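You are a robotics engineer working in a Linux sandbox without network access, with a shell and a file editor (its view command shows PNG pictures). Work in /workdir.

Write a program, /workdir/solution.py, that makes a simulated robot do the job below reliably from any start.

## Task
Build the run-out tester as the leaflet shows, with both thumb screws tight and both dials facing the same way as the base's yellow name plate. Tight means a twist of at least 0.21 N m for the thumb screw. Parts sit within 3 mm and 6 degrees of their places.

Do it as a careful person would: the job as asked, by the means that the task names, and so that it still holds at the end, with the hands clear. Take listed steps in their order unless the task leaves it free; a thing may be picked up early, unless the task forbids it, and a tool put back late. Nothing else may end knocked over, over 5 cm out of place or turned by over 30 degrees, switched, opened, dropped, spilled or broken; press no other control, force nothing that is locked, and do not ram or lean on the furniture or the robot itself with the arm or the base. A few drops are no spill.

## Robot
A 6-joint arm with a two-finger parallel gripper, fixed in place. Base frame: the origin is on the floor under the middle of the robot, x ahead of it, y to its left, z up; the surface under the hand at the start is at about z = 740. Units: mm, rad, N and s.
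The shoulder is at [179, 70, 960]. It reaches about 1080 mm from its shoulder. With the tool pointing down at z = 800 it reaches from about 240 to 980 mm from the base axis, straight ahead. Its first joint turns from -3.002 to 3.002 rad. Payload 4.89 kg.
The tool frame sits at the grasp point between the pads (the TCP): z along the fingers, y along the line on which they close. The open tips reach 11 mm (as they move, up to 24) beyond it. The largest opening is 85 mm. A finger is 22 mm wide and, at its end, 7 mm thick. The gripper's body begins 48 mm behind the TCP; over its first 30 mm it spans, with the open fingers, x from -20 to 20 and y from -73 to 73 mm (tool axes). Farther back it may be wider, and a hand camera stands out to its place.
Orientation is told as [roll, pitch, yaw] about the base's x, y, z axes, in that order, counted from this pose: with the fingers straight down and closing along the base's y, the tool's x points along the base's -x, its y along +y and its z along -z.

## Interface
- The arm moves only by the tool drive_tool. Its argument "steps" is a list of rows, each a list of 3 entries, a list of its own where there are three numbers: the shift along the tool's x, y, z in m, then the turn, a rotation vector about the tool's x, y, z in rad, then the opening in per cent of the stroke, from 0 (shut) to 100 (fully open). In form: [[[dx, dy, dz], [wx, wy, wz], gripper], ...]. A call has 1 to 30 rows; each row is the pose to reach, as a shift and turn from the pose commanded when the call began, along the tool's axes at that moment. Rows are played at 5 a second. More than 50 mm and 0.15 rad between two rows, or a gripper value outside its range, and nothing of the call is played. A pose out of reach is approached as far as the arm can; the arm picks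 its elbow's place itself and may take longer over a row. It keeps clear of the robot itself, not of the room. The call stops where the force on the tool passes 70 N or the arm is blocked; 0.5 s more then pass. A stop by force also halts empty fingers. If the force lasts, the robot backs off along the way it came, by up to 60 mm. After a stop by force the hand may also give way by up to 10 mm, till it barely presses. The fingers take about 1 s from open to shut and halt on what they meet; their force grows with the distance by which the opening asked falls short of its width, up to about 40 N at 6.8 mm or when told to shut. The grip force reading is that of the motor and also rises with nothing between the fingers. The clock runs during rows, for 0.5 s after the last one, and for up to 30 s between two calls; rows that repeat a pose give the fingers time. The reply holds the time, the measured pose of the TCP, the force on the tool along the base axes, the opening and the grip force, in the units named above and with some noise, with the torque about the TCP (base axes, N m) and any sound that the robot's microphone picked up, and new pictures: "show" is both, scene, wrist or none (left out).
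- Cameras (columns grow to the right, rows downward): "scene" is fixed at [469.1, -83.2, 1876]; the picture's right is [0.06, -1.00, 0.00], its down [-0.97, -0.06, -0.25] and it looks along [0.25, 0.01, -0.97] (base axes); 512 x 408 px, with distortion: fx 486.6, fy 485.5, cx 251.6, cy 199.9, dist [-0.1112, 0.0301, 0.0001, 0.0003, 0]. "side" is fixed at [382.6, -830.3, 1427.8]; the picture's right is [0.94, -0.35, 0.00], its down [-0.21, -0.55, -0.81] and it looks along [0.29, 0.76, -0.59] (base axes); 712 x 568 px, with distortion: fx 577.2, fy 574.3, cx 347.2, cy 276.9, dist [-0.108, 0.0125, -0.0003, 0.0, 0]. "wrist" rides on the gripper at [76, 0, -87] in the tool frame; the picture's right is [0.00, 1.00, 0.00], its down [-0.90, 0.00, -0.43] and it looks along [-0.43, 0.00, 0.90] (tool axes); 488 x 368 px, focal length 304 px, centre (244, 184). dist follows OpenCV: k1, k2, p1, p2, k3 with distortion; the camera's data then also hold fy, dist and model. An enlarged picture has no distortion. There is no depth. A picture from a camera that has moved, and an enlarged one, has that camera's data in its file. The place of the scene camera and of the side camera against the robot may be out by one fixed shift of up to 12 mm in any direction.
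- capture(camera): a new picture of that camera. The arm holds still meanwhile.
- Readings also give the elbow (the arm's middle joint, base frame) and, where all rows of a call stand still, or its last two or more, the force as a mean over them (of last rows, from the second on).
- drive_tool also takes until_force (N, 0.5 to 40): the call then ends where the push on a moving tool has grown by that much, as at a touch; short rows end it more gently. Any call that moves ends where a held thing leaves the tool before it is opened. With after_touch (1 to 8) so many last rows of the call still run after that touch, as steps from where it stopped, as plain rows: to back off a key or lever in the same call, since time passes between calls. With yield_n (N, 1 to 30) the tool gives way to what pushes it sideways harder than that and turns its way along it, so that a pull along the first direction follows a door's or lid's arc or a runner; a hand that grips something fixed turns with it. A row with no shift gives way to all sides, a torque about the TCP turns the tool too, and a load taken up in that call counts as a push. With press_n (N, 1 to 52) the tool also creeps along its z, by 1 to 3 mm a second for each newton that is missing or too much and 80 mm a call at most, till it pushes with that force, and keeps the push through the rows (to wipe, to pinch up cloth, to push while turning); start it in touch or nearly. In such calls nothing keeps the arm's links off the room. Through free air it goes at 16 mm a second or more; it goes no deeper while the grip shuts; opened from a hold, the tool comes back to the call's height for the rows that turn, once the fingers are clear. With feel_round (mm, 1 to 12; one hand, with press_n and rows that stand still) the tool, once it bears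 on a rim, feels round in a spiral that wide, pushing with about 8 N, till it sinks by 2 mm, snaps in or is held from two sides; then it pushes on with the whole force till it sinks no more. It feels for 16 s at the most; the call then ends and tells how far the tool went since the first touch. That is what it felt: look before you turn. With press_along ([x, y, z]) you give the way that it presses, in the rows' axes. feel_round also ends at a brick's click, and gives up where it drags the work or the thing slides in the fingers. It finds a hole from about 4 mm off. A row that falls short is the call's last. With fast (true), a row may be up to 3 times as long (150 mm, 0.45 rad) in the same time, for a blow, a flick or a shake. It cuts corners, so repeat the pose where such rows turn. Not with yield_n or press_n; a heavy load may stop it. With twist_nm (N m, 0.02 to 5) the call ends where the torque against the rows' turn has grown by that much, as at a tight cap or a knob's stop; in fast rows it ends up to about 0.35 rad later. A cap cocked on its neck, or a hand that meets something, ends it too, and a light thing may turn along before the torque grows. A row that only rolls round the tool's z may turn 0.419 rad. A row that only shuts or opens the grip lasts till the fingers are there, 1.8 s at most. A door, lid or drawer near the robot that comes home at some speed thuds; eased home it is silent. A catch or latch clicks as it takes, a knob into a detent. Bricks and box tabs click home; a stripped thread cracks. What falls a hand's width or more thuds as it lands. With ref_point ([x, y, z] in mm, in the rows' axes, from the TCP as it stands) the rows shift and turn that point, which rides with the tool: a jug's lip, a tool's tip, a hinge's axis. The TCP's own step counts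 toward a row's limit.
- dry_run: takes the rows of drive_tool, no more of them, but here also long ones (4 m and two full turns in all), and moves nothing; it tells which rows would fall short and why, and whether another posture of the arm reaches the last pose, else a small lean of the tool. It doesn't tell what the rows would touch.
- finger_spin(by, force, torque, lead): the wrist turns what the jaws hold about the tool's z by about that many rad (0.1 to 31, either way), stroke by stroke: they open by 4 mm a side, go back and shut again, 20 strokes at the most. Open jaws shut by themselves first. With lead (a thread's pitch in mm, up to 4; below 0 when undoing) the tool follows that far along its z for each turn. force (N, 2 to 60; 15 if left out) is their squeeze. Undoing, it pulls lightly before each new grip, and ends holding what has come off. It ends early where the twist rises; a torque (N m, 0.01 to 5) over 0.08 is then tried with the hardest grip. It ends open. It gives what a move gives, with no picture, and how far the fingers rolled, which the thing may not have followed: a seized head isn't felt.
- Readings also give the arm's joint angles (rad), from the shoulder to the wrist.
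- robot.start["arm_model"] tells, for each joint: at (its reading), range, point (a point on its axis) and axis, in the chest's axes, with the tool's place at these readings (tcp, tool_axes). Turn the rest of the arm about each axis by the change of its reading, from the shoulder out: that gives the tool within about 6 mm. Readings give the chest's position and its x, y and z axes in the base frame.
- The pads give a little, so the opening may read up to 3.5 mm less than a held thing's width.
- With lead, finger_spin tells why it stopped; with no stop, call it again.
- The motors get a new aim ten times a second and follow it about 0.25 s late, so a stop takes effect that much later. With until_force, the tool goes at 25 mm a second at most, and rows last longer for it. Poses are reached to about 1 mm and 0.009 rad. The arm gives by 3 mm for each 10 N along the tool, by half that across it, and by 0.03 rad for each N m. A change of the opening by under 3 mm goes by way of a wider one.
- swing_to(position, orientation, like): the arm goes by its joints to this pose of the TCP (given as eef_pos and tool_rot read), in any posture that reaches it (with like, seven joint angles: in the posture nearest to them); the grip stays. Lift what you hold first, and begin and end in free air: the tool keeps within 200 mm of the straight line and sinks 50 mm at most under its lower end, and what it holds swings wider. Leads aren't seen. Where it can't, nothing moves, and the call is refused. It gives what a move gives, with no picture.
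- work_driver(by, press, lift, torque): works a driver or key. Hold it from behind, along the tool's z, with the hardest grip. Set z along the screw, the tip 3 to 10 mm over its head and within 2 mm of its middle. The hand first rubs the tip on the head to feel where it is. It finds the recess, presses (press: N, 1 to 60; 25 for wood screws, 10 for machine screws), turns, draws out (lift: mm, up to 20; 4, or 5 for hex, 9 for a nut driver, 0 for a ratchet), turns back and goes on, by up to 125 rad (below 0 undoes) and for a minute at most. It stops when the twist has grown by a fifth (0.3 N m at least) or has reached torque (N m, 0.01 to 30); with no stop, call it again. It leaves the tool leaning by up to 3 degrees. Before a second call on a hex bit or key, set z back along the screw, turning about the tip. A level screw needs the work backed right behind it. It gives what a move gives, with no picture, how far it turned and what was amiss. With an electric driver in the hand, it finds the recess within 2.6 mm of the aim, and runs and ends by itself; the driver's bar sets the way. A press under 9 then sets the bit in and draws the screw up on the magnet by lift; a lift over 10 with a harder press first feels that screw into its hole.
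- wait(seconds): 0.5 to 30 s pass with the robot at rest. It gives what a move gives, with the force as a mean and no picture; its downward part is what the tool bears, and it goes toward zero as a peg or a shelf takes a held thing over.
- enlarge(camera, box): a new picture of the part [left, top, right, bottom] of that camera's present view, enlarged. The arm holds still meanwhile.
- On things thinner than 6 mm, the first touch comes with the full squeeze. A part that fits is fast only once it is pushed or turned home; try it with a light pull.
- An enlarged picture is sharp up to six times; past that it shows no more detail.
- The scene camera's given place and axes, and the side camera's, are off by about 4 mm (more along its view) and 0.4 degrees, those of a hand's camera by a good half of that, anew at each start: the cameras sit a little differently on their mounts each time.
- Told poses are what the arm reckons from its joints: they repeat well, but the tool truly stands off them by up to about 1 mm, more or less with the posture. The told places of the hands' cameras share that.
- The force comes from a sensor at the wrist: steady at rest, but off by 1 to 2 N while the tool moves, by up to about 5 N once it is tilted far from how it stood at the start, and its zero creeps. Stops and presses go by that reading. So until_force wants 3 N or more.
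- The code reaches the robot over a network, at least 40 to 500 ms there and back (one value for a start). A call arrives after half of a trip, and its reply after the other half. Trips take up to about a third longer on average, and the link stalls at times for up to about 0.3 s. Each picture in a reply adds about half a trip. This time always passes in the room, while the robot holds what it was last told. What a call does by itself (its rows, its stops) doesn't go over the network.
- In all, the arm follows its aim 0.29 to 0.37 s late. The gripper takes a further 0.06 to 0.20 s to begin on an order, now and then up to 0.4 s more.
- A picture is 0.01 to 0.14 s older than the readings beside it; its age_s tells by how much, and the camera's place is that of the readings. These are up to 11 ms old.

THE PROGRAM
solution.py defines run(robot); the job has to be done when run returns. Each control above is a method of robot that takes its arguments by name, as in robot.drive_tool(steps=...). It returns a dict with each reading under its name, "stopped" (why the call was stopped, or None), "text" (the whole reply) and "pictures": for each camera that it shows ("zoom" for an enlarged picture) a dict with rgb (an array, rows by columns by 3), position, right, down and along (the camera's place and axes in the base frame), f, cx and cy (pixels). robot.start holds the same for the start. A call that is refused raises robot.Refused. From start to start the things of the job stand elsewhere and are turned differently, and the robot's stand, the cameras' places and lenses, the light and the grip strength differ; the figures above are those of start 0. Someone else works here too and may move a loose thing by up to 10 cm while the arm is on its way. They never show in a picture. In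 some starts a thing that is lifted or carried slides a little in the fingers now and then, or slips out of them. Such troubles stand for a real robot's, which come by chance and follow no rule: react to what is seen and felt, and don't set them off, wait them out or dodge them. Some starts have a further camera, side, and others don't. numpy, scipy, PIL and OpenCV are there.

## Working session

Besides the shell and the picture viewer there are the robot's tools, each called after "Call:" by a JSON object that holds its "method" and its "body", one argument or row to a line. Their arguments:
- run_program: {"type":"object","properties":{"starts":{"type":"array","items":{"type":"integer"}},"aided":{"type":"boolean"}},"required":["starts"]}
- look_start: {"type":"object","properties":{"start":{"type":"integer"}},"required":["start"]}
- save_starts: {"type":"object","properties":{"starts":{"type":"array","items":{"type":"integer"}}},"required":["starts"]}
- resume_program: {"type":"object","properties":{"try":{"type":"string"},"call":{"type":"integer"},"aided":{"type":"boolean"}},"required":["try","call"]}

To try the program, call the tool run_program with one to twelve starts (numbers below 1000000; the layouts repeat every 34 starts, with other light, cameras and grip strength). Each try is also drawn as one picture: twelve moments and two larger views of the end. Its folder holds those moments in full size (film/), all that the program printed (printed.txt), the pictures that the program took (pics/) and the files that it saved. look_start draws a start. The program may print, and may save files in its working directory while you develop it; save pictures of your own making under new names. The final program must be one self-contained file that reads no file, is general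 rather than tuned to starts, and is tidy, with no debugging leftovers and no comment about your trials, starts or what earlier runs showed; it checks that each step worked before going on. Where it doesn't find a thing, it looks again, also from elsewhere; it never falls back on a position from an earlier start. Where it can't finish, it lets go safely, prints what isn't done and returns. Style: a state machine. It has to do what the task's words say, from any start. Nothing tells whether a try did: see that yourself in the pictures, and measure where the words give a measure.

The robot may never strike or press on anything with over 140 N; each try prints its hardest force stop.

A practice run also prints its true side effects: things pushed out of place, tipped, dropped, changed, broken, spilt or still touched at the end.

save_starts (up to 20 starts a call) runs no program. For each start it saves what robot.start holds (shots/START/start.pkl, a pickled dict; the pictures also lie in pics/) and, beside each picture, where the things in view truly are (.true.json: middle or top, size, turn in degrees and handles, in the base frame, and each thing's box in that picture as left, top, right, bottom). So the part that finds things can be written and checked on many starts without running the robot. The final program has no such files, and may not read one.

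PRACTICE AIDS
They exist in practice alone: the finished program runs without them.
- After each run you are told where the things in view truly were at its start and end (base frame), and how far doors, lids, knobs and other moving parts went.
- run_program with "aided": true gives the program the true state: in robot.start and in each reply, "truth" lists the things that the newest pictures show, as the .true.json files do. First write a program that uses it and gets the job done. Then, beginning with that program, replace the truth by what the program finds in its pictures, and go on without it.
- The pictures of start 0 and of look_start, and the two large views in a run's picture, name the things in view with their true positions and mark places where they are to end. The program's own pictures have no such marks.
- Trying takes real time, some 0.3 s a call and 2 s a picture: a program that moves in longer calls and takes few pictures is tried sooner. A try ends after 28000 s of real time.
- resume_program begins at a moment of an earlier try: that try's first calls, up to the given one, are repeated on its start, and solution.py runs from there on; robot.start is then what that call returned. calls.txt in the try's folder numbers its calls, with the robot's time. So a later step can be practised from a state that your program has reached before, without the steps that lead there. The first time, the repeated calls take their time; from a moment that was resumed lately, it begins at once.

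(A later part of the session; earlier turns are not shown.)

View /tmp/a.png

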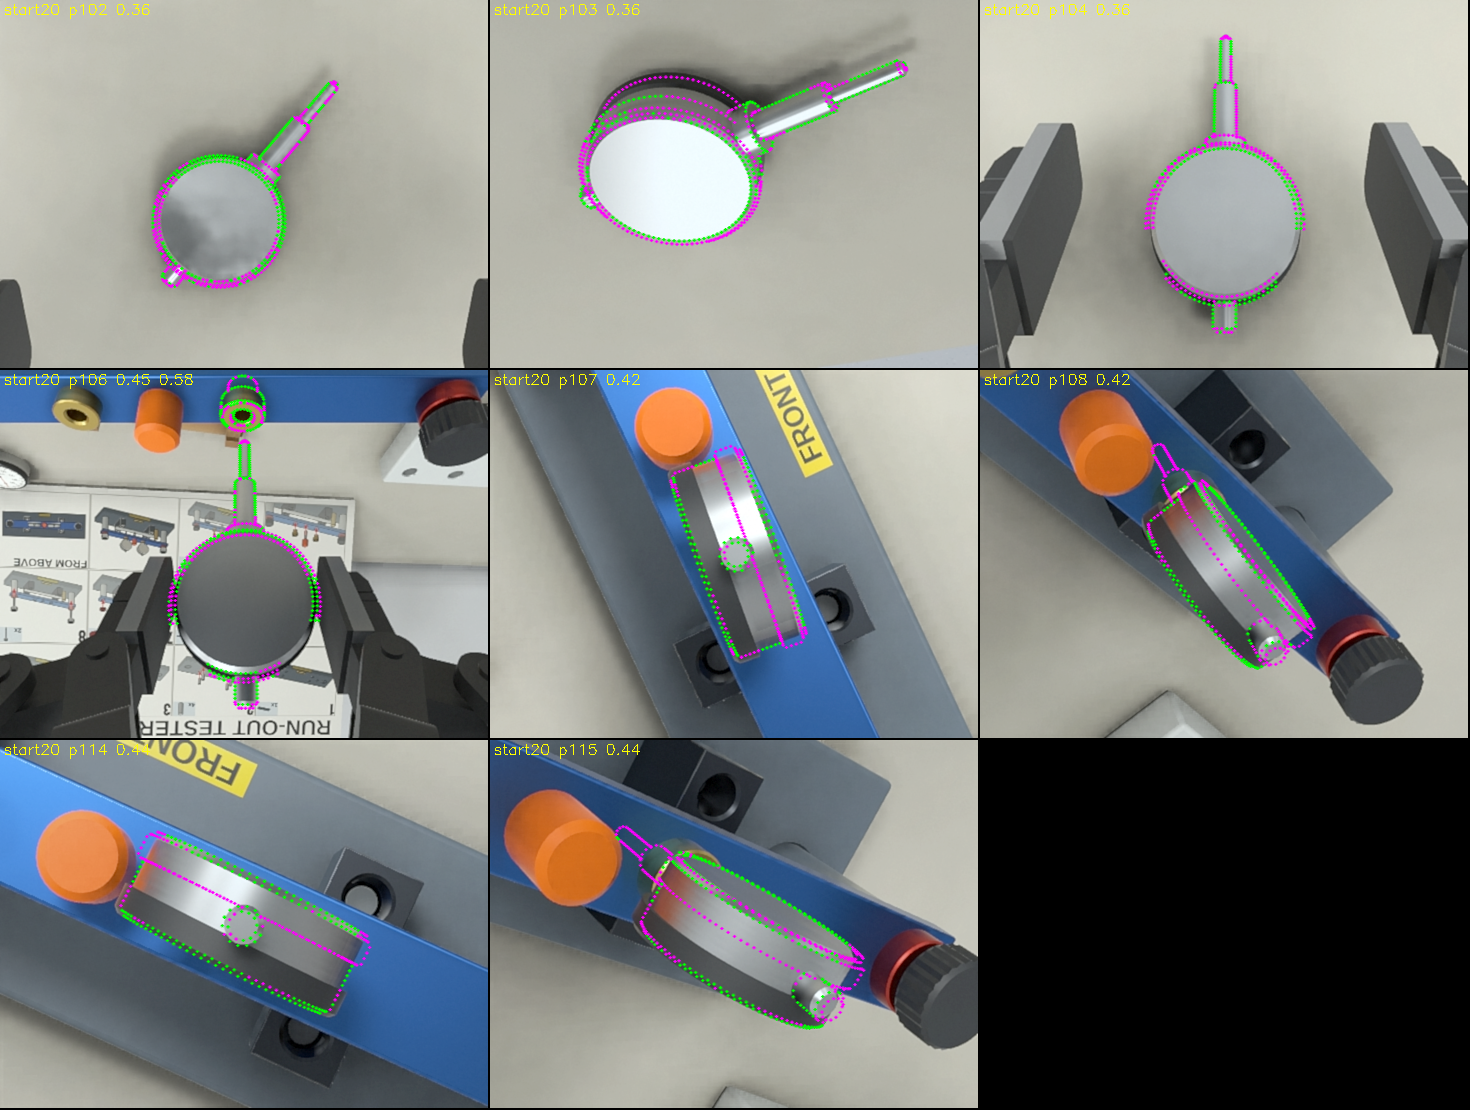

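```bash
cd /workdir; cat src/b_shapes.py
```

```text
# ---------------------------------------------------------------- shapes
# An edge sample is a row: point, tangent and the normals of its two faces.

def ring(centre, radius, normals, step):
    """Edge samples of a level circle; its normals are given as (outward, up)."""
    count = max(12, int(2 * np.pi * radius / step))
    a = np.arange(count) * 2 * np.pi / count
    out = np.c_[np.cos(a), np.sin(a), 0 * a]
    return np.hstack([centre + radius * out, np.cross(EZ, out)] + [out * r + EZ * z for r, z in normals])


def line(a, b, normals, step):
    a, b = np.asarray(a, float), np.asarray(b, float)
    count = max(2, int(norm(b - a) / step))
    points = a + np.outer((np.arange(count) + 0.5) / count, b - a)
    return np.hstack([points, np.tile(np.concatenate([unit(b - a), *normals]), (count, 1))])


def placed(edges, T):
    return (edges.reshape(-1, 4, 3) @ T[:3, :3].T).reshape(-1, 12) + np.r_[T[:3, 3], np.zeros(9)]


class Turned:
    """A solid of revolution about z; its outline (r, z) runs out, up and in again."""

    def __init__(self, outline, at=np.eye(4), step=1.5):
        self.outline, self.at, self.step = np.array(outline, float), at, step
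        r, z = self.outline.T
        top = np.argmax(z) + 1
        self.heights, self.radii = z[:top] + 1e-6 * np.arange(top), r[:top]
        self.bore = r.min()
        d = unit(np.roll(self.outline, -1, 0) - self.outline)
        self.normals = np.c_[d[:, 1], -d[:, 0]]
        self.creases = np.vstack([ring(z[i] * EZ, r[i], self.normals[[i - 1, i]], step)
                                  for i in range(len(r)) if r[i] > 0 and abs(d[i] @ d[i - 1]) < 0.95])
        self.walls = [(r[i], z[i], z[i + 1]) for i in range(top - 1)
                      if abs(r[i] - r[i + 1]) < 0.01 and z[i + 1] - z[i] > 2.5]
        self.hulls = [np.vstack([ring(z[k] * EZ, r[k], [], 4.0)[:, :3] for k in (i, i + 1)])
                      for i in range(top - 1) if z[i + 1] > z[i]]

    def edges(self, eye):
        rows, far = [self.creases], np.hypot(eye[0], eye[1])
        for r, low, high in self.walls:
            for side in (-1, 1) if far > r else ():
                rim = r * heading(azimuth(eye) + side * np.arccos(r / far))
                rows.append(line(rim + low * EZ, rim + high * EZ, [unit(eye - rim)] * 2, self.step * 0.7))
        return np.vstack(rows)

    def inside(self, p, grow):
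        r, z = np.hypot(p[..., 0], p[..., 1]), p[..., 2]
        reach = np.interp(z, self.heights, self.radii)
        if grow > 0:
            reach = np.max([np.interp(z + d, self.heights, self.radii) for d in (-grow, 0, grow)], 0)
        return ((z > self.heights[0] - grow) & (z < self.heights[-1] + grow) & (r < reach + grow)
                & ((r > self.bore - grow) | (self.bore == 0)))

    def skin(self, step):
        """Points all over the outside, with their normals."""
        rows = []
        for a, b, n in zip(self.outline, self.outline[1:], self.normals):
            rows += [ring(z * EZ, r, [n], step) for r, z in spaced(a, b, step) if r > 0]
        return np.vstack(rows)[:, [0, 1, 2, 6, 7, 8]]


class Block:
    """A box on its foot, with holes (x, y, radius, chamfer) from the top and a bevel or a notch along x."""

    def __init__(self, size, holes=(), bevel=0.0, notch=0.0, at=np.eye(4), step=3.0):
        self.size, self.holes, self.notch, self.at = np.array(size, float), holes, notch, at
        a, b, h = size[0] / 2, size[1] / 2, size[2]
        rows = []
        for s, t in product((-1, 1), (-1, 1)):
            corner, inset = np.array([s * a, t * b, 0]), bevel * np.array([s, t, 0])
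            x_mid, y_mid = corner * [0, 1, 0], corner * [1, 0, 0]
            top, shoulder, dip = h * EZ, (h - bevel) * EZ, t * notch * EY
            rows += [line(corner, x_mid, [t * EY, -EZ], step), line(corner, y_mid, [s * EX, -EZ], step),
                     line(corner + shoulder, x_mid + shoulder, [t * EY, EZ], step),
                     line(corner + shoulder, y_mid + shoulder + dip, [s * EX, EZ], step),
                     line(corner, corner + shoulder, [s * EX, t * EY], step)]
            if bevel:
                rows += [line(corner - inset + top, (corner - inset) * way + top, [EZ, EZ], step) for way in (EX, EY)]
            if notch:
                rows += [line(y_mid + top + dip, y_mid + top - notch * EZ, [s * EX, unit(EZ - t * EY)], step),
                         line(y_mid + top + dip, top + dip, [EZ, unit(EZ - t * EY)], step)]
        if notch:
            rows.append(line([-a, 0, h - notch], [a, 0, h - notch], [unit(EZ + EY), unit(EZ - EY)], step))
        for x, y, r, chamfer in holes:
            rows.append(ring([x, y, h], r + chamfer, [(0, 1), (0, 1)], 1.5))
            if chamfer:
                rows.append(ring([x, y, h - chamfer], r, [(-0.7, 0.7), (-0.7, 0.7)], 1.5))
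        self.creases = np.vstack(rows)
        self.hulls = [np.array(list(product((-a, a), (-b, b), (0, h))))]

    def edges(self, eye):
        return self.creases

    def inside(self, p, grow):
        x, y, z = np.moveaxis(p, -1, 0)
        roof = self.size[2] - np.clip(self.notch - abs(y), 0, None)
        within = (abs(x) < self.size[0] / 2 + grow) & (abs(y) < self.size[1] / 2 + grow) & (z > -grow) & (z < roof + grow)
        for a, b, r, chamfer in self.holes:
            within &= np.hypot(x - a, y - b) > r + np.clip(z - self.size[2] + chamfer, 0, None) - grow
        return within

    def skin(self, step):
        """Points all over the outside, with their normals."""
        low = -self.size * [0.5, 0.5, 0]
        high = low + self.size
        grid = np.array(list(product(*(spaced(a, b, step) for a, b in zip(low, high)))))
        normals = np.isclose(grid, high) * 1.0 - np.isclose(grid, low)
        return np.c_[grid, unit(normals)][normals.any(1) & self.inside(grid, 0.01)]


class Shape:
    """The model of a thing. For a part, z is up as it is built in and the origin is at its foot.

    marks are edges drawn on it. painted tells which of its points have its colour, and trim which others are black.
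    """

    def __init__(self, name, colour, solids, marks=None, painted=None, trim=None, spacing=3.0):
        self.name, self.colour, self.solids, self.marks = name, colour, solids, marks
        self.round = len(solids) == 1 and isinstance(solids[0], Turned)
        skins = [(s.at, s.skin(spacing)) for s in solids]
        self.points = np.vstack([apply(T, k[:, :3]) for T, k in skins])
        self.normals = np.vstack([k[:, 3:] @ T[:3, :3].T for T, k in skins])
        self.painted = painted(self.points) if painted else np.ones(len(self.points), bool)
        self.trim = trim(self.points) if trim else np.zeros(len(self.points), bool)
        self.low, self.high = self.points.min(0), self.points.max(0)
        self.middle = (self.low + self.high) / 2
        self.radius = norm(self.points - self.middle).max()

    def inside(self, p, grow=-0.25):
        within = np.all((p > self.low - 0.5 - grow) & (p < self.high + 0.5 + grow), -1)
        q = p[within]
        within[within] = np.any([s.inside(apply(inv(s.at), q), grow) for s in self.solids], 0)
        return within

    def hulls(self, T):
        return [apply(T @ s.at, points) for s in self.solids for points in s.hulls]

    def edges(self, eye):
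        """Points and tangents of the edges that face an eye, all in the shape's own frame."""
        rows = [] if self.marks is None else [self.marks]
        for s in self.solids:
            rows.append(placed(s.edges(apply(inv(s.at), eye)), s.at))
        e = np.vstack(rows)
        sight = unit(eye - e[:, :3])
        facing = np.maximum((sight * e[:, 6:9]).sum(1), (sight * e[:, 9:]).sum(1)) > 0.05
        return e[facing, :3], e[facing, 3:6]


def rod(radius, length, chamfer):
    r, c = radius, chamfer
    return [(0, 0), (r - c, 0), (r, c), (r, length - c), (r - c, length), (0, length)]


BASE_TOP, SOCKET_DEPTH = 27.0, 6.0
DOWEL_HOLES = [(x, y) for x in (-66, 66) for y in (20, -20)]
STOP_X, PILLAR_X, BUSH_X = -97.0, 132.0, 38.0
DIAL_CENTRE = 70.0
DIAL_FACE = pose([0, 0, DIAL_CENTRE], rot(90 * DEG * EX))
LEAFLET_SHEET = turn(-60 * DEG * EY)
FLAT = [(0, 1), (0, 1)]

BASE = Shape("tester base", "slate", [Block(
    (320, 100, BASE_TOP), [(x, y, 6.3, 1.0) for x, y in DOWEL_HOLES + [(STOP_X, 0)]]
    + [(x, 0, 13.3, 1.0) for x in (-PILLAR_X, PILLAR_X)], bevel=1.2, step=6.0)],
    np.vstack([ring([x, 0, BASE_TOP - SOCKET_DEPTH], 4.3, FLAT, 1.5) for x in (-PILLAR_X, PILLAR_X)]))
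BRIDGE = Shape("bridge", "blue", [Block(
    (296, 29.6, 12), [(0, 0, 5.5, 1.0)] + [(x, 0, 7.5, 1.0) for x in (-BUSH_X, BUSH_X)]
    + [(x, 0, 8.0, 1.0) for x in (-PILLAR_X, PILLAR_X)], step=4.0)])
VEE = Shape("vee block", "black", [Block((24, 62, 34), [(0, y, 6.55, 1.0) for y in (-20, 20)], notch=10, step=2.0)],
            np.vstack([ring([0, y, 0], 7.5, [(0, -1), (0, -1)], 1.5) for y in (-20, 20)]))
DOWEL = Shape("dowel", "steel", [Turned(rod(6, 32, 1.5), step=1.2)])
BAR = Shape("test bar", "steel", [Turned(rod(6, 176, 1.0), step=1.5)])
STOP = Shape("end stop", "brass", [Turned([(0, 0), (4.5, 0), (6, 1.5), (6, 14), (8, 14), (8, 57), (7, 58), (0, 58)])])
PILLAR = Shape("pillar", "steel", [Turned(
    [(4.5, 0), (11.5, 0), (13, 1.5), (13, 64.5), (12.5, 65), (7.5, 65), (7.5, 71.5), (6, 73), (5.3, 73), (4.5, 72.2)])])
COLLAR = Shape("collar", "red", [Turned(
    [(4.5, 0), (6.7, 0), (7.5, 0.8), (7.5, 3), (12.3, 3), (13, 3.7), (13, 12.3), (12.3, 13), (5.7, 13), (4.5, 11.8)])])
BUSH = Shape("bush", "brass", [Turned(
    [(4.2, 0), (6, 0), (7, 1), (7, 11), (10, 11), (10, 19.3), (9.3, 20), (5.45, 20), (4.2, 18.75)])])
PIN = Shape("orange pin", "orange", [Turned(
    [(0, 0), (3.8, 0), (5, 1.2), (5, 34.5), (10, 34.5), (10, 54), (8, 56), (0, 56)])], painted=lambda p: p[:, 2] > 34.5)
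SCREW = Shape("thumb screw", "black", [Turned(
    [(0, 0), (3.5, 0), (4, 0.5), (4, 94.5), (8.8, 94.5), (8.8, 98.5), (13.6, 98.5), (14.8, 99.7), (14.8, 111.3), (13.6, 112.5), (0, 112.5)])],
    ring(16.3 * EZ, 4, [(1, 0), (1, 0)], 1.0), painted=lambda p: p[:, 2] > 94.5)
DIAL = Shape("dial", "white", [
    Turned([(0, 0), (1, 0), (2, 1.2), (2, 20), (3.2, 20), (4, 20.8), (4, 42), (7, 42), (7, 48), (0, 48)]),
    Turned([(0, -8.6), (22.7, -8.6), (23.5, -7.8), (23.5, 3), (25, 3), (25, 8), (24, 9), (0, 9)], DIAL_FACE),
    Turned([(0, 0), (3.5, 0), (3.5, 8), (2.5, 9), (0, 9)], pose([0, 0, DIAL_CENTRE + 23]))],
    placed(ring([0, 0, 9], 22.6, FLAT, 1.5), DIAL_FACE),
    painted=lambda p: (p[:, 1] < -8.9) & (np.hypot(p[:, 0], p[:, 2] - DIAL_CENTRE) < 21),
    trim=lambda p: (p[:, 1] < -3.5) & (abs(np.hypot(p[:, 0], p[:, 2] - DIAL_CENTRE) - 24.5) < 1))

SCREW_RACK = Shape("screw rack", "white", [Block((230, 60, 52), [(x, 0, 4.3, 0.6) for x in (-80, -27, 27, 91)], step=5.0)],
                   painted=lambda p: p[:, 2] > 51)
PIN_RACK = Shape("pin rack", "white", [Block(
    (176, 88, 28), [(x, 24, 6.3, 0.7) for x in (-70, -23, 23, 70)] + [(x, -22.5, 5.4, 0.8) for x in (-40, 40)], step=5.0)],
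    painted=lambda p: p[:, 2] > 27)
CRADLE = Shape("cradle", "wood", [Block((140, 32, 5))] + [Block((12, 32, 13), at=pose([x, 0, 0])) for x in (-60, 60)]
               + [Block((12, 9, 5), at=pose([x, y, 13]), step=2.5) for x, y in product((-60, 60), (-11.5, 11.5))])
LEAFLET = Shape("leaflet", "paper", [Block((297, 420, 3), step=7.0, at=LEAFLET_SHEET @ pose([148.5, 0, 0]))], placed(np.vstack(
    [line([x, -201.5, 3], [x, 201.5, 3], [EZ, EZ], 7.0) for x in np.linspace(6.5, 267, 4)]
    + [line([6.5, y, 3], [267, y, 3], [EZ, EZ], 7.0) for y in np.linspace(-201.5, 201.5, 5)]), LEAFLET_SHEET), spacing=7.0)
WALL = Shape("wall", "paper", [Block((20, 1500, 650), step=500, at=pose([10, 0, 0]))], spacing=25.0)
NAME_PLATE = np.array(list(product((-26, 26), (-52, -28), (8, BASE_TOP))))


@dataclass(eq=False)
class Thing:
    """A thing on the table, and how far its pose is to be trusted: 1 once the hand camera has borne it out."""
    shape: Shape
    T: np.ndarray
    built: bool = False
    trust: float = 1.0

    @property
    def middle(self):
        return apply(self.T, self.shape.middle)

    @property
    def points(self):
        return apply(self.T, self.shape.points)
```

```bash
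cd /workdir; cat src/d_survey.py
```

```text
# ---------------------------------------------------------------- finding things on the table

TABLE_Z = 740.0
MAP_X, MAP_Y, MAP_PIXEL = (300.0, 1160.0), (-780.0, 620.0), 0.7
TABLE_COLOUR = np.array([180.0, 171.0, 152.0])
BEARINGS = 12
LEVEL, LEVEL_TURN = (2, 2, 0.01), (1e-4, 1e-4, 0.03)


def to_pixels(picture, points):
    """Where points show in a fixed camera's whole picture, with its lens distortion."""
    d = points - picture["position"]
    xy = np.stack([d @ picture["right"], d @ picture["down"]], -1) / (d @ picture["along"])[..., None]
    k1, k2 = picture.get("dist", (0, 0))[:2]
    r2 = (xy ** 2).sum(-1, keepdims=True)
    return xy * (1 + k1 * r2 + k2 * r2 ** 2) * [picture["f"], picture.get("fy", picture["f"])] + [picture["cx"], picture["cy"]]


def view_of(picture):
    axes = Rotation.from_matrix(np.c_[picture["right"], picture["down"], picture["along"]]).as_matrix()
    return View(picture["rgb"], pose(picture["position"], axes), picture["f"], (picture["cx"], picture["cy"]))


def table_grid(step):
    xs, ys = np.arange(MAP_X[1], MAP_X[0], -step) - step / 2, np.arange(MAP_Y[1], MAP_Y[0], -step) - step / 2
    return np.stack(np.broadcast_arrays(xs[:, None], ys, TABLE_Z), -1, dtype=np.float32)


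def tile_boxes(picture):
    """Boxes of a fixed camera's picture that, enlarged, cover the table at the map's scale."""
    size = np.array(picture["rgb"].shape[1::-1])
    uv = to_pixels(picture, table_grid(10.0)[3:-3, 3:-3].reshape(-1, 3))
    uv = uv[np.all((uv > 0) & (uv < size), 1)]
    box = size * MAP_PIXEL * picture["f"] / (picture["position"][2] - TABLE_Z)
    corners = product(*(spaced(a, max(a, b - s), s - 8) for a, b, s in zip(uv.min(0), uv.max(0), box)))
    return [[int(c) for c in (*at, *(at + box))] for at in np.array(list(corners))
            if np.all((uv > at + 4) & (uv < at + box - 4), 1).sum() > 10]


def stitch(whole, tiles):
    """One view, looking straight down from the camera's place, with the table's colour made standard."""
    grid = table_grid(MAP_PIXEL)
    total, weight = np.zeros(grid.shape, np.float32), np.zeros(grid.shape[:2], np.float32)
    for tile in tiles:
        uv = tile.project(grid[::8, ::8])[0]
        rows, columns = np.nonzero(tile.frames(uv))
        if len(rows):
            inner = grid[8 * rows, 8 * columns]
            gain = np.median((sample(whole["rgb"], to_pixels(whole, inner)) + 1.0) / (sample(tile.rgb, uv[rows, columns]) + 1.0), 0)
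            area = np.s_[max(8 * rows.min() - 8, 0):8 * rows.max() + 8, max(8 * columns.min() - 8, 0):8 * columns.max() + 8]
            uv = tile.project(grid[area])[0]
            w = np.clip(np.minimum(uv, tile.size - uv).min(-1) - 1, 0, 30) ** 3
            total[area] += sample(tile.rgb, uv) * gain * w[..., None]
            weight[area] += w
    rgb = total / np.maximum(weight, 1e-6)[..., None]
    middle = (weight > 0) & (abs(grid[..., 0] - 680) < 220) & (abs(grid[..., 1] + 60) < 400)
    rgb *= TABLE_COLOUR / np.median(rgb[middle], 0)
    eye = np.asarray(whole["position"], float)
    centre = (MAP_Y[1] - eye[1]) / MAP_PIXEL, (MAP_X[1] - eye[0]) / MAP_PIXEL
    return View(rgb, pose(eye, np.c_[-EY, -EX, -EZ]), (eye[2] - TABLE_Z) / MAP_PIXEL, centre)


def in_standard_colours(view, things, gain):
    """A hand camera's view with the table's colour made standard, and the gain that did it; gain is a first guess."""
    bare = ~view.cover([h for t in things for h in t.shape.hulls(t.T)] + [h for s, T in view.screens for h in s.hulls(T)], 6)
    if gain is not None:
        bare &= colour_masks((view.rgb * gain).astype(np.float32))["table"]
    if bare.mean() > 0.05 or gain is None:
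        gain = TABLE_COLOUR / np.median(view.rgb[bare], 0)
    return View((view.rgb * gain).astype(np.float32), view.T, view.f, view.centre, view.screens), gain


def colour_masks(rgb):
    """Which pixels have which of the things' colours, once the table's colour is standard."""
    h, s, v = cv2.split(cv2.cvtColor(cv2.GaussianBlur(rgb, (0, 0), 0.8), cv2.COLOR_RGB2HSV))
    beige = (h > 25) & (h < 60) & (s > 0.095) & (s < 0.27)
    return {"black": (v < 90) & (v > 3) & (s < 0.55) & ~(beige & (v > 72)),
            "red": ((h < 12) | (h > 345)) & (s > 0.5) & (v > 45),
            "orange": (h > 12) & (h < 34) & (s > 0.72) & (v > 140),
            "brass": (h > 34) & (h < 60) & (s > 0.38) & (v > 55),
            "wood": (h > 18) & (h < 38) & (s > 0.36) & (s < 0.75) & (v > 70),
            "blue": (h > 200) & (h < 235) & (s > 0.5) & (v > 45),
            "slate": (h > 180) & (h < 250) & (s > 0.07) & (s < 0.42) & (v > 50) & (v < 160),
            "white": (s < 0.1) & (v > 175),
            "steel": ((s < 0.085) | (h > 90) & (h < 300) & (s < 0.2)) & (v > 40),
            "table": beige & (v > 72)}


class Responses:
    """For each of a few bearings, how near each pixel of a view is to an edge of that bearing."""

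    def __init__(self, view, spread):
        self.view = view
        du, dv = view.slopes
        uu, vv, uv = (np.einsum("ijk,ijk->ij", a, b) for a, b in ((du, du), (dv, dv), (du, dv)))
        size, angle = np.sqrt(uu + vv), 0.5 * np.arctan2(2 * uv, uu - vv)
        grid = np.stack(np.meshgrid(*(np.arange(0.5, n, dtype=np.float32) for n in view.size)), -1)
        across = np.stack([np.cos(angle), np.sin(angle)], -1)
        crest = (size >= sample(size, grid + across)) & (size >= sample(size, grid - across))
        self.edges = np.where(crest, np.clip((size - 2.5) / 5, 0, 1), 0).astype(np.float32)
        self.angle, self.spread = angle, spread
        self.maps = np.zeros((BEARINGS, *size.shape), np.uint8)
        self.refresh(np.s_[:, :])

    def refresh(self, area):
        for k in range(BEARINGS):
            aligned = self.edges[area] * np.cos(self.angle[area] - k * np.pi / BEARINGS) ** 10
            near = cv2.GaussianBlur(aligned.astype(np.float32), (0, 0), self.spread) * 2.5 * self.spread
            self.maps[k][area] = 255 * np.minimum(near, 1)

    def blurred(self, spread):
        other = copy(self)
        other.spread, other.maps = spread, np.empty_like(self.maps)
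        other.refresh(np.s_[:, :])
        return other

    def forget(self, mask):
        """Takes the edges under a mask out."""
        if mask.any():
            x, y, w, h = cv2.boundingRect(mask.astype(np.uint8))
            self.edges[mask] = 0
            self.refresh(np.s_[max(y - 12, 0):y + h + 12, max(x - 12, 0):x + w + 12])

    def scores(self, shape, T, shifts, screens=()):
        """How well the thing's outline meets edges, for each of these shifts of it."""
        view = self.view
        points, normals = view.outline(shape, T, screens)
        every = len(points) // 160 + 1
        points, normals = points[::every], normals[::every]
        middle = apply(T, shape.middle)
        moves = np.rint(view.project(middle + shifts)[0] - view.project(middle)[0]).astype(int)
        at = np.floor(view.project(points)[0]).astype(int) + moves[:, None]
        u, v = np.clip(at[..., 0], 0, view.size[0] - 1), np.clip(at[..., 1], 0, view.size[1] - 1)
        k = np.rint(np.arctan2(normals[:, 1], normals[:, 0]) / np.pi * BEARINGS).astype(int) % BEARINGS
        return self.maps[k, v, u].sum(1) / (255 * (len(points) + 8))


def search(shape, poses, responses, radius, step, count=3, screens=()):
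    """The best few of these poses, each at its best level shift."""
    shifts, found = level_shifts(radius, step), []
    for T in poses:
        scores = np.mean([r.scores(shape, T, shifts, screens) for r in responses], 0)
        found.append(Fit(shifted(T, shifts[scores.argmax()]), scores.max(), 0))
    return sorted(found, key=lambda f: -f.score)[:count]


def lying(pitch):
    return rot((90 - pitch) * DEG * EY)


UPRIGHT, UPTURNED = np.eye(3), rot(np.pi * EX)

# The ways in which a thing comes to rest: its rotation, the turns about the vertical
# that differ, their step, and how much better than the usual way this one must fit.
RESTS = {
    BASE: [(UPRIGHT, 360, 1.5, 0)], BRIDGE: [(UPRIGHT, 180, 1.5, 0)], CRADLE: [(UPRIGHT, 180, 3, 0)],
    SCREW_RACK: [(UPRIGHT, 360, 2, 0)], PIN_RACK: [(UPRIGHT, 360, 2, 0)],
    VEE: [(UPRIGHT, 180, 6, 0), (lying(0), 360, 8, 0.05), (UPTURNED, 180, 8, 0.2), (rot(90 * DEG * EX), 360, 8, 0.1)],
    DOWEL: [(UPRIGHT, 1, 1, 0), (lying(0), 180, 8, 0)],
    BAR: [(lying(0), 180, 1.5, 0)],
    STOP: [(UPRIGHT, 1, 1, 0), (lying(0), 360, 6, 0), (UPTURNED, 1, 1, 0.1)],
    PILLAR: [(UPRIGHT, 1, 1, 0), (lying(0), 360, 5, 0)],
    COLLAR: [(UPRIGHT, 1, 1, 0), (lying(0), 360, 12, 0.03), (UPTURNED, 1, 1, 0.05)],
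    BUSH: [(UPRIGHT, 1, 1, 0), (lying(0), 360, 12, 0.03), (lying(16), 360, 12, 0.03), (UPTURNED, 1, 1, 0.05)],
    PIN: [(UPRIGHT, 1, 1, 0), (lying(8), 360, 6, 0), (lying(0), 360, 6, 0), (UPTURNED, 1, 1, 0.05)],
    SCREW: [(lying(6), 360, 3, 0), (UPTURNED, 1, 1, 0.1)],
    DIAL: [(rot(-90 * DEG * EX), 360, 3, 0), (rot(90 * DEG * EX), 360, 4, 0.1)],
}


@dataclass
class Find:
    """A pose that a picture suggests for a thing. The handicap of its way of resting is taken off the score."""
    T: np.ndarray
    score: float
    handicap: float


def resting(shape, R, at, level):
    """The pose with this rotation whose middle is over a point and whose lowest point is at a level."""
    middle = R @ shape.middle
    return pose([at[0] - middle[0], at[1] - middle[1], level - (shape.points @ R[2]).min()], R)


def sunk_share(points, things, depth=2.0):
    """The share of these points that are so deep inside the table or other things."""
    return np.any([points[:, 2] < TABLE_Z - depth] + [t.shape.inside(apply(inv(t.T), points), -depth) for t in things], 0).mean()


def touches(points, things):
    return any(t.shape.inside(apply(inv(t.T), points), 3.5).any() for t in things)


def grown(mask, pixels):
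    disc = cv2.getStructuringElement(cv2.MORPH_ELLIPSE, (2 * abs(pixels) + 1,) * 2)
    return (cv2.dilate if pixels > 0 else cv2.erode)(mask.astype(np.uint8), disc) > 0


def blobs(mask, least):
    """The pixel coordinates of each patch of a mask that has at least that many pixels, largest first."""
    _, labels, stats, _ = cv2.connectedComponentsWithStats(mask.astype(np.uint8))
    found = [np.argwhere(labels[y:y + h, x:x + w] == i)[:, ::-1] + [x + 0.5, y + 0.5]
             for i, (x, y, w, h, area) in enumerate(stats) if i and area >= least]
    return sorted(found, key=len, reverse=True)


def level_shifts(radius, step):
    line = np.arange(-np.floor(radius / step), np.floor(radius / step) + 1) * step
    return np.array([(x, y, 0) for x, y in product(line, line) if np.hypot(x, y) <= radius])


class Chart:
    """A view from above, in standard colours, and what the things found in it so far explain."""

    def __init__(self, view):
        self.pixel = view.project(view.on_level(view.size / 2, TABLE_Z + 10))[1] / view.f
        self.view, self.masks, self.responses = view, colour_masks(view.rgb), Responses(view, max(1.2, 0.5 / self.pixel))
        self.explained = grown(~view.rgb.any(2), 3)
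        for shape, T in view.screens:
            self.explained |= view.cover(shape.hulls(T), 5)
        self.responses.forget(self.explained)
        self.things, self.evidence, self.accounts = [], {}, {}

    def table_outline(self):
        uv = np.vstack(blobs(grown(self.masks["table"] & ~self.explained, -4), 20000))
        return self.view.on_level(cv2.convexHull(uv.astype(np.float32))[:, 0], TABLE_Z)

    def keep_to(self, table):
        self.explained |= ~self.view.cover([table])

    def explain(self, thing, spare=None):
        """Takes a thing out of the view, but for what lies on top of a flat one and for a thing to spare in front of it."""
        view, shape, T = self.view, thing.shape, thing.T
        mask = view.cover(shape.hulls(T), round(2.8 / self.pixel))
        if shape in DECKS:
            block = shape.solids[0]
            own = [ring([x, y, block.size[2]], r + c, [], 3.0)[:, :3] for x, y, r, c in block.holes]
            own = view.cover([apply(T, points) for points in own + [NAME_PLATE] * (shape is BASE)], round(1.5 / self.pixel))
            own |= self.masks[shape.colour] | self.masks["steel"] & ~self.masks["black"] & (shape.colour == "white")
            mask &= own | ~view.cover([apply(T, block.hulls[0][1::2])], -2)
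        if spare:
            ahead = spare.points[view.unhidden(spare.points, spare.shape, spare.T, [(shape, T)])]
            mask &= ~(view.cover([ahead] * (len(ahead) > 2), 2) & view.cover(spare.shape.hulls(spare.T), 2))
        self.explained |= mask
        self.responses.forget(grown(mask, -2) | mask & ~grown(~self.explained & ~self.masks["table"], 3))
        self.things.append(thing)
        self.evidence = {}

    def patches(self, colour, least):
        mask = self.masks[colour] & ~self.explained
        return blobs(grown(grown(grown(mask, 1), -2), 1), least)

    def leftovers(self):
        """The patches that are neither table nor a known thing nor, with their soft edges, shadows."""
        mask = grown(grown(~self.explained & ~self.masks["table"], 1), -round(1 / self.pixel) - 1)
        patches = blobs(grown(mask, round(3 / self.pixel)), 120 / self.pixel ** 2)
        rims = [self.responses.edges[tuple(uv.astype(int).T[::-1])].sum() * self.pixel for uv in patches]
        return [patches[i] for i in np.argsort(rims)[::-1] if rims[i] > 25]

    def has_colour(self, uv, shape):
        """Whether a fair share of these pixels have a colour of a shape."""
        u, v = uv.astype(int).T
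        return (self.masks[shape.colour] | self.masks["black"] & shape.trim.any())[v, u].mean() > 0.15

    def tints(self, shape, T):
        """Points of a thing that show its colour, and its bare ones. Steel mirrors the table but where it faces up."""
        points, normals = apply(T, shape.points), shape.normals @ T[:3, :3].T
        facing, up = (unit(self.view.eye - points) * normals).sum(1) > 0.3, normals[:, 2] > 0.6
        groups = {"black": shape.trim, shape.colour: shape.painted & (up if shape.colour == "steel" else True),
                  "any": ~shape.painted & ~shape.trim & up}
        return {colour: np.random.default_rng(0).permutation(points[facing & group])[:120]
                for colour, group in groups.items() if (facing & group).any()}

    def likeness(self, tints, shifts):
        """How far the points have their colours, from -1 to 1, for each of these shifts."""
        view, table, scores = self.view, self.masks["table"], []
        for colour, points in tints.items():
            if colour not in self.evidence:
                signs = np.where(self.masks.get(colour, ~table), 1, np.where(table, -1, -0.4)) * ~self.explained
                self.evidence[colour] = cv2.GaussianBlur(signs.astype(np.float32), (0, 0), 1.0)
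            middle = points.mean(0)
            at = view.project(points)[0] + (view.project(middle + shifts)[0] - view.project(middle)[0])[:, None]
            scores.append(sample(self.evidence[colour], at).mean(1))
        return np.mean(scores or [np.zeros(len(shifts))], 0)

    def levels(self, uv):
        """The heights on which a thing that shows at these pixels may rest."""
        found = [TABLE_Z]
        for deck in (t for t in self.things if t.shape in DECKS):
            top = deck.T[2, 3] + DECKS[deck.shape]
            local = apply(inv(deck.T), self.view.on_level(uv, top + 8))
            if np.all(abs(local[:, :2]) < deck.shape.high[:2] + 6, 1).mean() > 0.25:
                found.append(top)
        return found

    def guesses(self, shape, uv):
        """Poses of a shape that put its colour on a patch, the likeliest first, each with its kind of rest and its level."""
        found = []
        rotations = [(kind, rot(a * DEG * EZ) @ R) for kind, (R, span, step, _) in enumerate(RESTS[shape])
                     for a in np.arange(0, span, step)]
        for level, (kind, R) in product(self.levels(uv), rotations):
            T = resting(shape, R, self.view.on_level(uv.mean(0), level), level)
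            tints = self.tints(shape, T)
            if shape.colour in tints:
                points = tints[shape.colour]
                patch = self.view.on_level(uv, points[:, 2].mean()) - points.mean(0)
                excess = norm(patch - patch.mean(0)).max() - norm(points - points.mean(0)).max()
                shifts = patch.mean(0) + level_shifts(3 + abs(excess), max(1.2, abs(excess) / 9))
                if excess > 15:
                    shifts = np.vstack([shifts, patch[::len(patch) // 500 + 1]])
                scores = self.likeness(tints, shifts)
                found.append((scores.max(), shifted(T, shifts[scores.argmax()]), kind, level))
        return sorted(found, key=lambda f: -f[0])

    def rating(self, shape, T, shifts=np.zeros((1, 3))):
        return 0.7 * self.responses.scores(shape, T, shifts) + 0.3 * self.likeness(self.tints(shape, T), shifts)

    def confirm(self, thing):
        """Takes a thing out of the view if it shows about where it is thought to be, and tells whether it does."""
        shifts = level_shifts(5.0, 1.0)
        ratings = self.rating(thing.shape, thing.T, shifts)
        if ratings.max() > 0.33:
            self.explain(Thing(thing.shape, shifted(thing.T, shifts[ratings.argmax()])))
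        return ratings.max() > 0.33

    def explain_patch(self, shape, uv):
        """The poses of a shape that best account for a patch of its colour, one for each likely kind of rest and level."""
        guesses = self.guesses(shape, uv)
        shifts = level_shifts(18.0, 1.0) if shape in DECKS else level_shifts(5.0, np.clip(1.5 * self.pixel, 0.5, 0.7))
        rated, best = [], {}
        decks = [t for t in self.things if t.shape in DECKS and t.shape is not shape]
        for rank, (likeness, T, kind, level) in enumerate(guesses):
            if (rank < 150 or RESTS[shape][kind][1] == 1) and likeness > max(guesses[0][0] - 0.35, -0.2):
                scores = self.rating(shape, T, shifts)
                T = shifted(T, shifts[scores.argmax()])
                sunk = min(sunk_share(apply(T, shape.points[::5]), decks), 0.1)
                rated.append((scores.max() - RESTS[shape][kind][3] - sunk, T, (kind, level), sunk))
        rated.sort(key=lambda r: -r[0])
        for rank, (score, T, rest, sunk) in enumerate(rated):
            if rank < (8 if shape.radius > 80 else 3) or rest not in best and score > rated[0][0] - 0.15:
                fitted, handicap = fit(shape, T, [self.view], (3, 3, 0.01), (1e-4, 1e-4, 0.05), 2.0).T, RESTS[shape][rest[0]][3]
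                options = [Find(T, score, handicap), Find(fitted, self.rating(shape, fitted)[0] + 0.01 - handicap - sunk, handicap)]
                best[rest] = max(options + [best.get(rest, options[0])], key=lambda f: f.score)
        return list(best.values())

    def find(self, shape, least_score):
        """The places that a shape may have in what is left of the view, the likeliest first."""
        least, most = PATCH_AREAS[shape]
        found = []
        for uv in [p for p in self.patches(shape.colour, least / self.pixel ** 2) if len(p) * self.pixel ** 2 < most][:14]:
            key = shape, len(uv), *uv[0]
            if key not in self.accounts:
                self.accounts[key] = self.explain_patch(shape, uv)
            found += self.accounts[key]
        return sorted((f for f in found if f.score > least_score), key=lambda f: -f.score)

    def find_leaflet(self):
        """The leaflet is where the edges are densest; it leans away from the robot."""
        near_paper = cv2.blur(self.masks["table"].astype(np.float32), (101, 101))
        density = cv2.blur(self.responses.edges * near_paper, (401, 201))
        at = self.view.on_level(np.unravel_index(density.argmax(), density.shape)[::-1], TABLE_Z + 100)
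        poses = [pose([at[0] - 60, at[1], TABLE_Z], rot(a * DEG * EZ) @ rot(lean * DEG * EY))
                 for a, lean in product(np.arange(-20, 20.1, 1.0), (-4, 0, 4))]
        rough = search(LEAFLET, poses, [self.responses.blurred(3.5)], 140, 3.5, 6)
        return max((fit(LEAFLET, f.T, [self.view], (5, 5, 1), (1e-4, 0.05, 0.03), 5.0) for f in rough), key=lambda f: f.score)


def far_edge(table):
    """The pose of the table's edge that stands against the wall, with x pointing away from the robot."""
    angle = min(np.arange(-15, 15.1, 0.5) * DEG, key=lambda a: np.ptp(table @ heading(a)))
    return pose((table @ heading(angle)).max() * heading(angle) + TABLE_Z * EZ, rot(angle * EZ))


# Flat things on which others may lie, with the height of their tops.
DECKS = {BASE: BASE_TOP, BRIDGE: 12.0, CRADLE: 13.5, SCREW_RACK: 52.0, PIN_RACK: 28.0}
# The least and the most area of its colour that a thing may show, merged with others or partly hidden.
PATCH_AREAS = {BASE: (8000, 60000), BRIDGE: (1200, 15000), SCREW_RACK: (4000, 25000), PIN_RACK: (5000, 25000),
               CRADLE: (500, 9000), DIAL: (400, 3500), VEE: (500, 9000), SCREW: (200, 6000), COLLAR: (90, 2000),
               PIN: (90, 2000), STOP: (100, 3000), BUSH: (80, 3000), PILLAR: (100, 4000), BAR: (120, 4000), DOWEL: (20, 1200)}


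def merit(shape, found, charts, others):
    """A fit's score with what the colours add to it, less what it sinks into other things."""
    likeness = np.mean([c.likeness(c.tints(shape, found.T), np.zeros((1, 3))) for c in charts])
    return found.score + 0.3 * likeness - 2 * sunk_share(apply(found.T, shape.points), others)


def leaning_poses(shape, T, charts):
    """The likeliest poses of a thing that may lie on or against others, from its pose as the first chart has it."""
    middle, step = apply(T, shape.middle), min(2.5 / shape.radius, 6 * DEG)
    sight = unit(charts[0].view.eye - middle)
    rises = np.arange(max(TABLE_Z - apply(T, shape.points)[:, 2].min() - 1, -55), 55, 0.8)
    shifts = (level_shifts(1.7, 0.8)[:, None] + rises[:, None] * sight / sight[2]).reshape(-1, 3)
    tilts = level_shifts(26 * DEG, step)
    if shape.round and abs(T[2, 2]) < 0.7:
        tilts = np.outer(np.arange(-30 * DEG, 30 * DEG, step / 2), unit(np.cross(EZ, T[:3, 2])))
    elif shape is BRIDGE:
        tilts = np.outer(np.arange(-8 * DEG, 8 * DEG, step / 2), T[:3, 1])
    found = []
    for tilt in tilts:
        P = turned_about(T, middle, rot(tilt))
        scores = np.mean([c.rating(shape, P, shifts) for c in charts], 0)
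        scores[apply(P, shape.points)[:, 2].min() + shifts[:, 2] < TABLE_Z - 2.5] = -1
        found.append((scores.max(), shifted(P, shifts[scores.argmax()])))
    return [P for _, P in sorted(found, key=lambda f: -f[0])[:5]]


def likeliest_pose(shape, finds, charts, others):
    """Which of the poses that the first chart suggests, or which leaning one near them, all the charts bear out best."""
    views, screens = [c.view for c in charts], [(t.shape, t.T) for t in others]
    fits = [(fit(shape, f.T, views, LEVEL, LEVEL_TURN, 1.5, screens), f.handicap) for f in finds]
    plain = max(fits, key=lambda pair: merit(shape, pair[0], charts, others) - pair[1])[0]
    for T in leaning_poses(shape, plain.T, charts):
        leaning = fit(shape, T, views, 3, 0.1, 2.0, screens)
        points = apply(leaning.T, shape.points)
        propped = abs(points - apply(plain.T, shape.points))[:, 2].max() > 3 and touches(points, others)
        fits.append((leaning, 0.05 if propped else 0.22))
    return max(fits, key=lambda pair: merit(shape, pair[0], charts, others) - pair[1])[0]


def fit_propped(shape, uv, charts, others):
    """The pose of a thing that shows at these pixels of the first chart and may be propped up in any way."""
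    first, rng, poses = charts[0].view, np.random.default_rng(0), []
    for R in Rotation.random(300 if shape.round else 1500, random_state=0).as_matrix():
        T = resting(shape, R, (0, 0), TABLE_Z)
        bulk = apply(T, shape.points.mean(0))
        poses.append(shifted(T, first.on_level(uv.mean(0), bulk[2]) - bulk))
    sight = first.eye - first.on_level(uv.mean(0), TABLE_Z)
    for radius, rises, step, keep, scatter in ((24, (0, 54), 3.0, 20, 9), (8, (-10, 10), 1.6, 10, 4), (4, (-5, 5), 0.8, 6, 0)):
        responses, rated = [c.responses.blurred(step / c.pixel) for c in charts], []
        for T in poses:
            tints = [c.tints(shape, T) for c in charts]
            for shifts, count in ((level_shifts(radius, step), 1), (np.outer(spaced(*rises, step), sight / sight[2]), len(charts))):
                scores = np.mean([0.6 * r.scores(shape, T, shifts) + 0.4 * c.likeness(t, shifts)
                                  for c, r, t in zip(charts[:count], responses, tints)], 0)
                T = shifted(T, shifts[scores.argmax()])
                tints = [{colour: points + shifts[scores.argmax()] for colour, points in t.items()} for t in tints]
            rated.append(Fit(T, scores.max(), 0))
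        best = sorted(rated, key=lambda f: -f.score)[:keep]
        poses = [turned_about(f.T, apply(f.T, shape.points.mean(0)), rot(change * DEG))
                 for f in best for change in rng.normal(0, scatter, (20, 3)) * (np.arange(20) > 0)[:, None]]
    poses = [f.T @ flip for f in best for flip in (np.eye(4), pose(2 * shape.middle, UPTURNED))]
    fits = [fit(shape, T, [c.view for c in charts], 3, 0.1, 2.5, [(t.shape, t.T) for t in others]) for T in poses]
    return max(fits, key=lambda f: merit(shape, f, charts, others))
```

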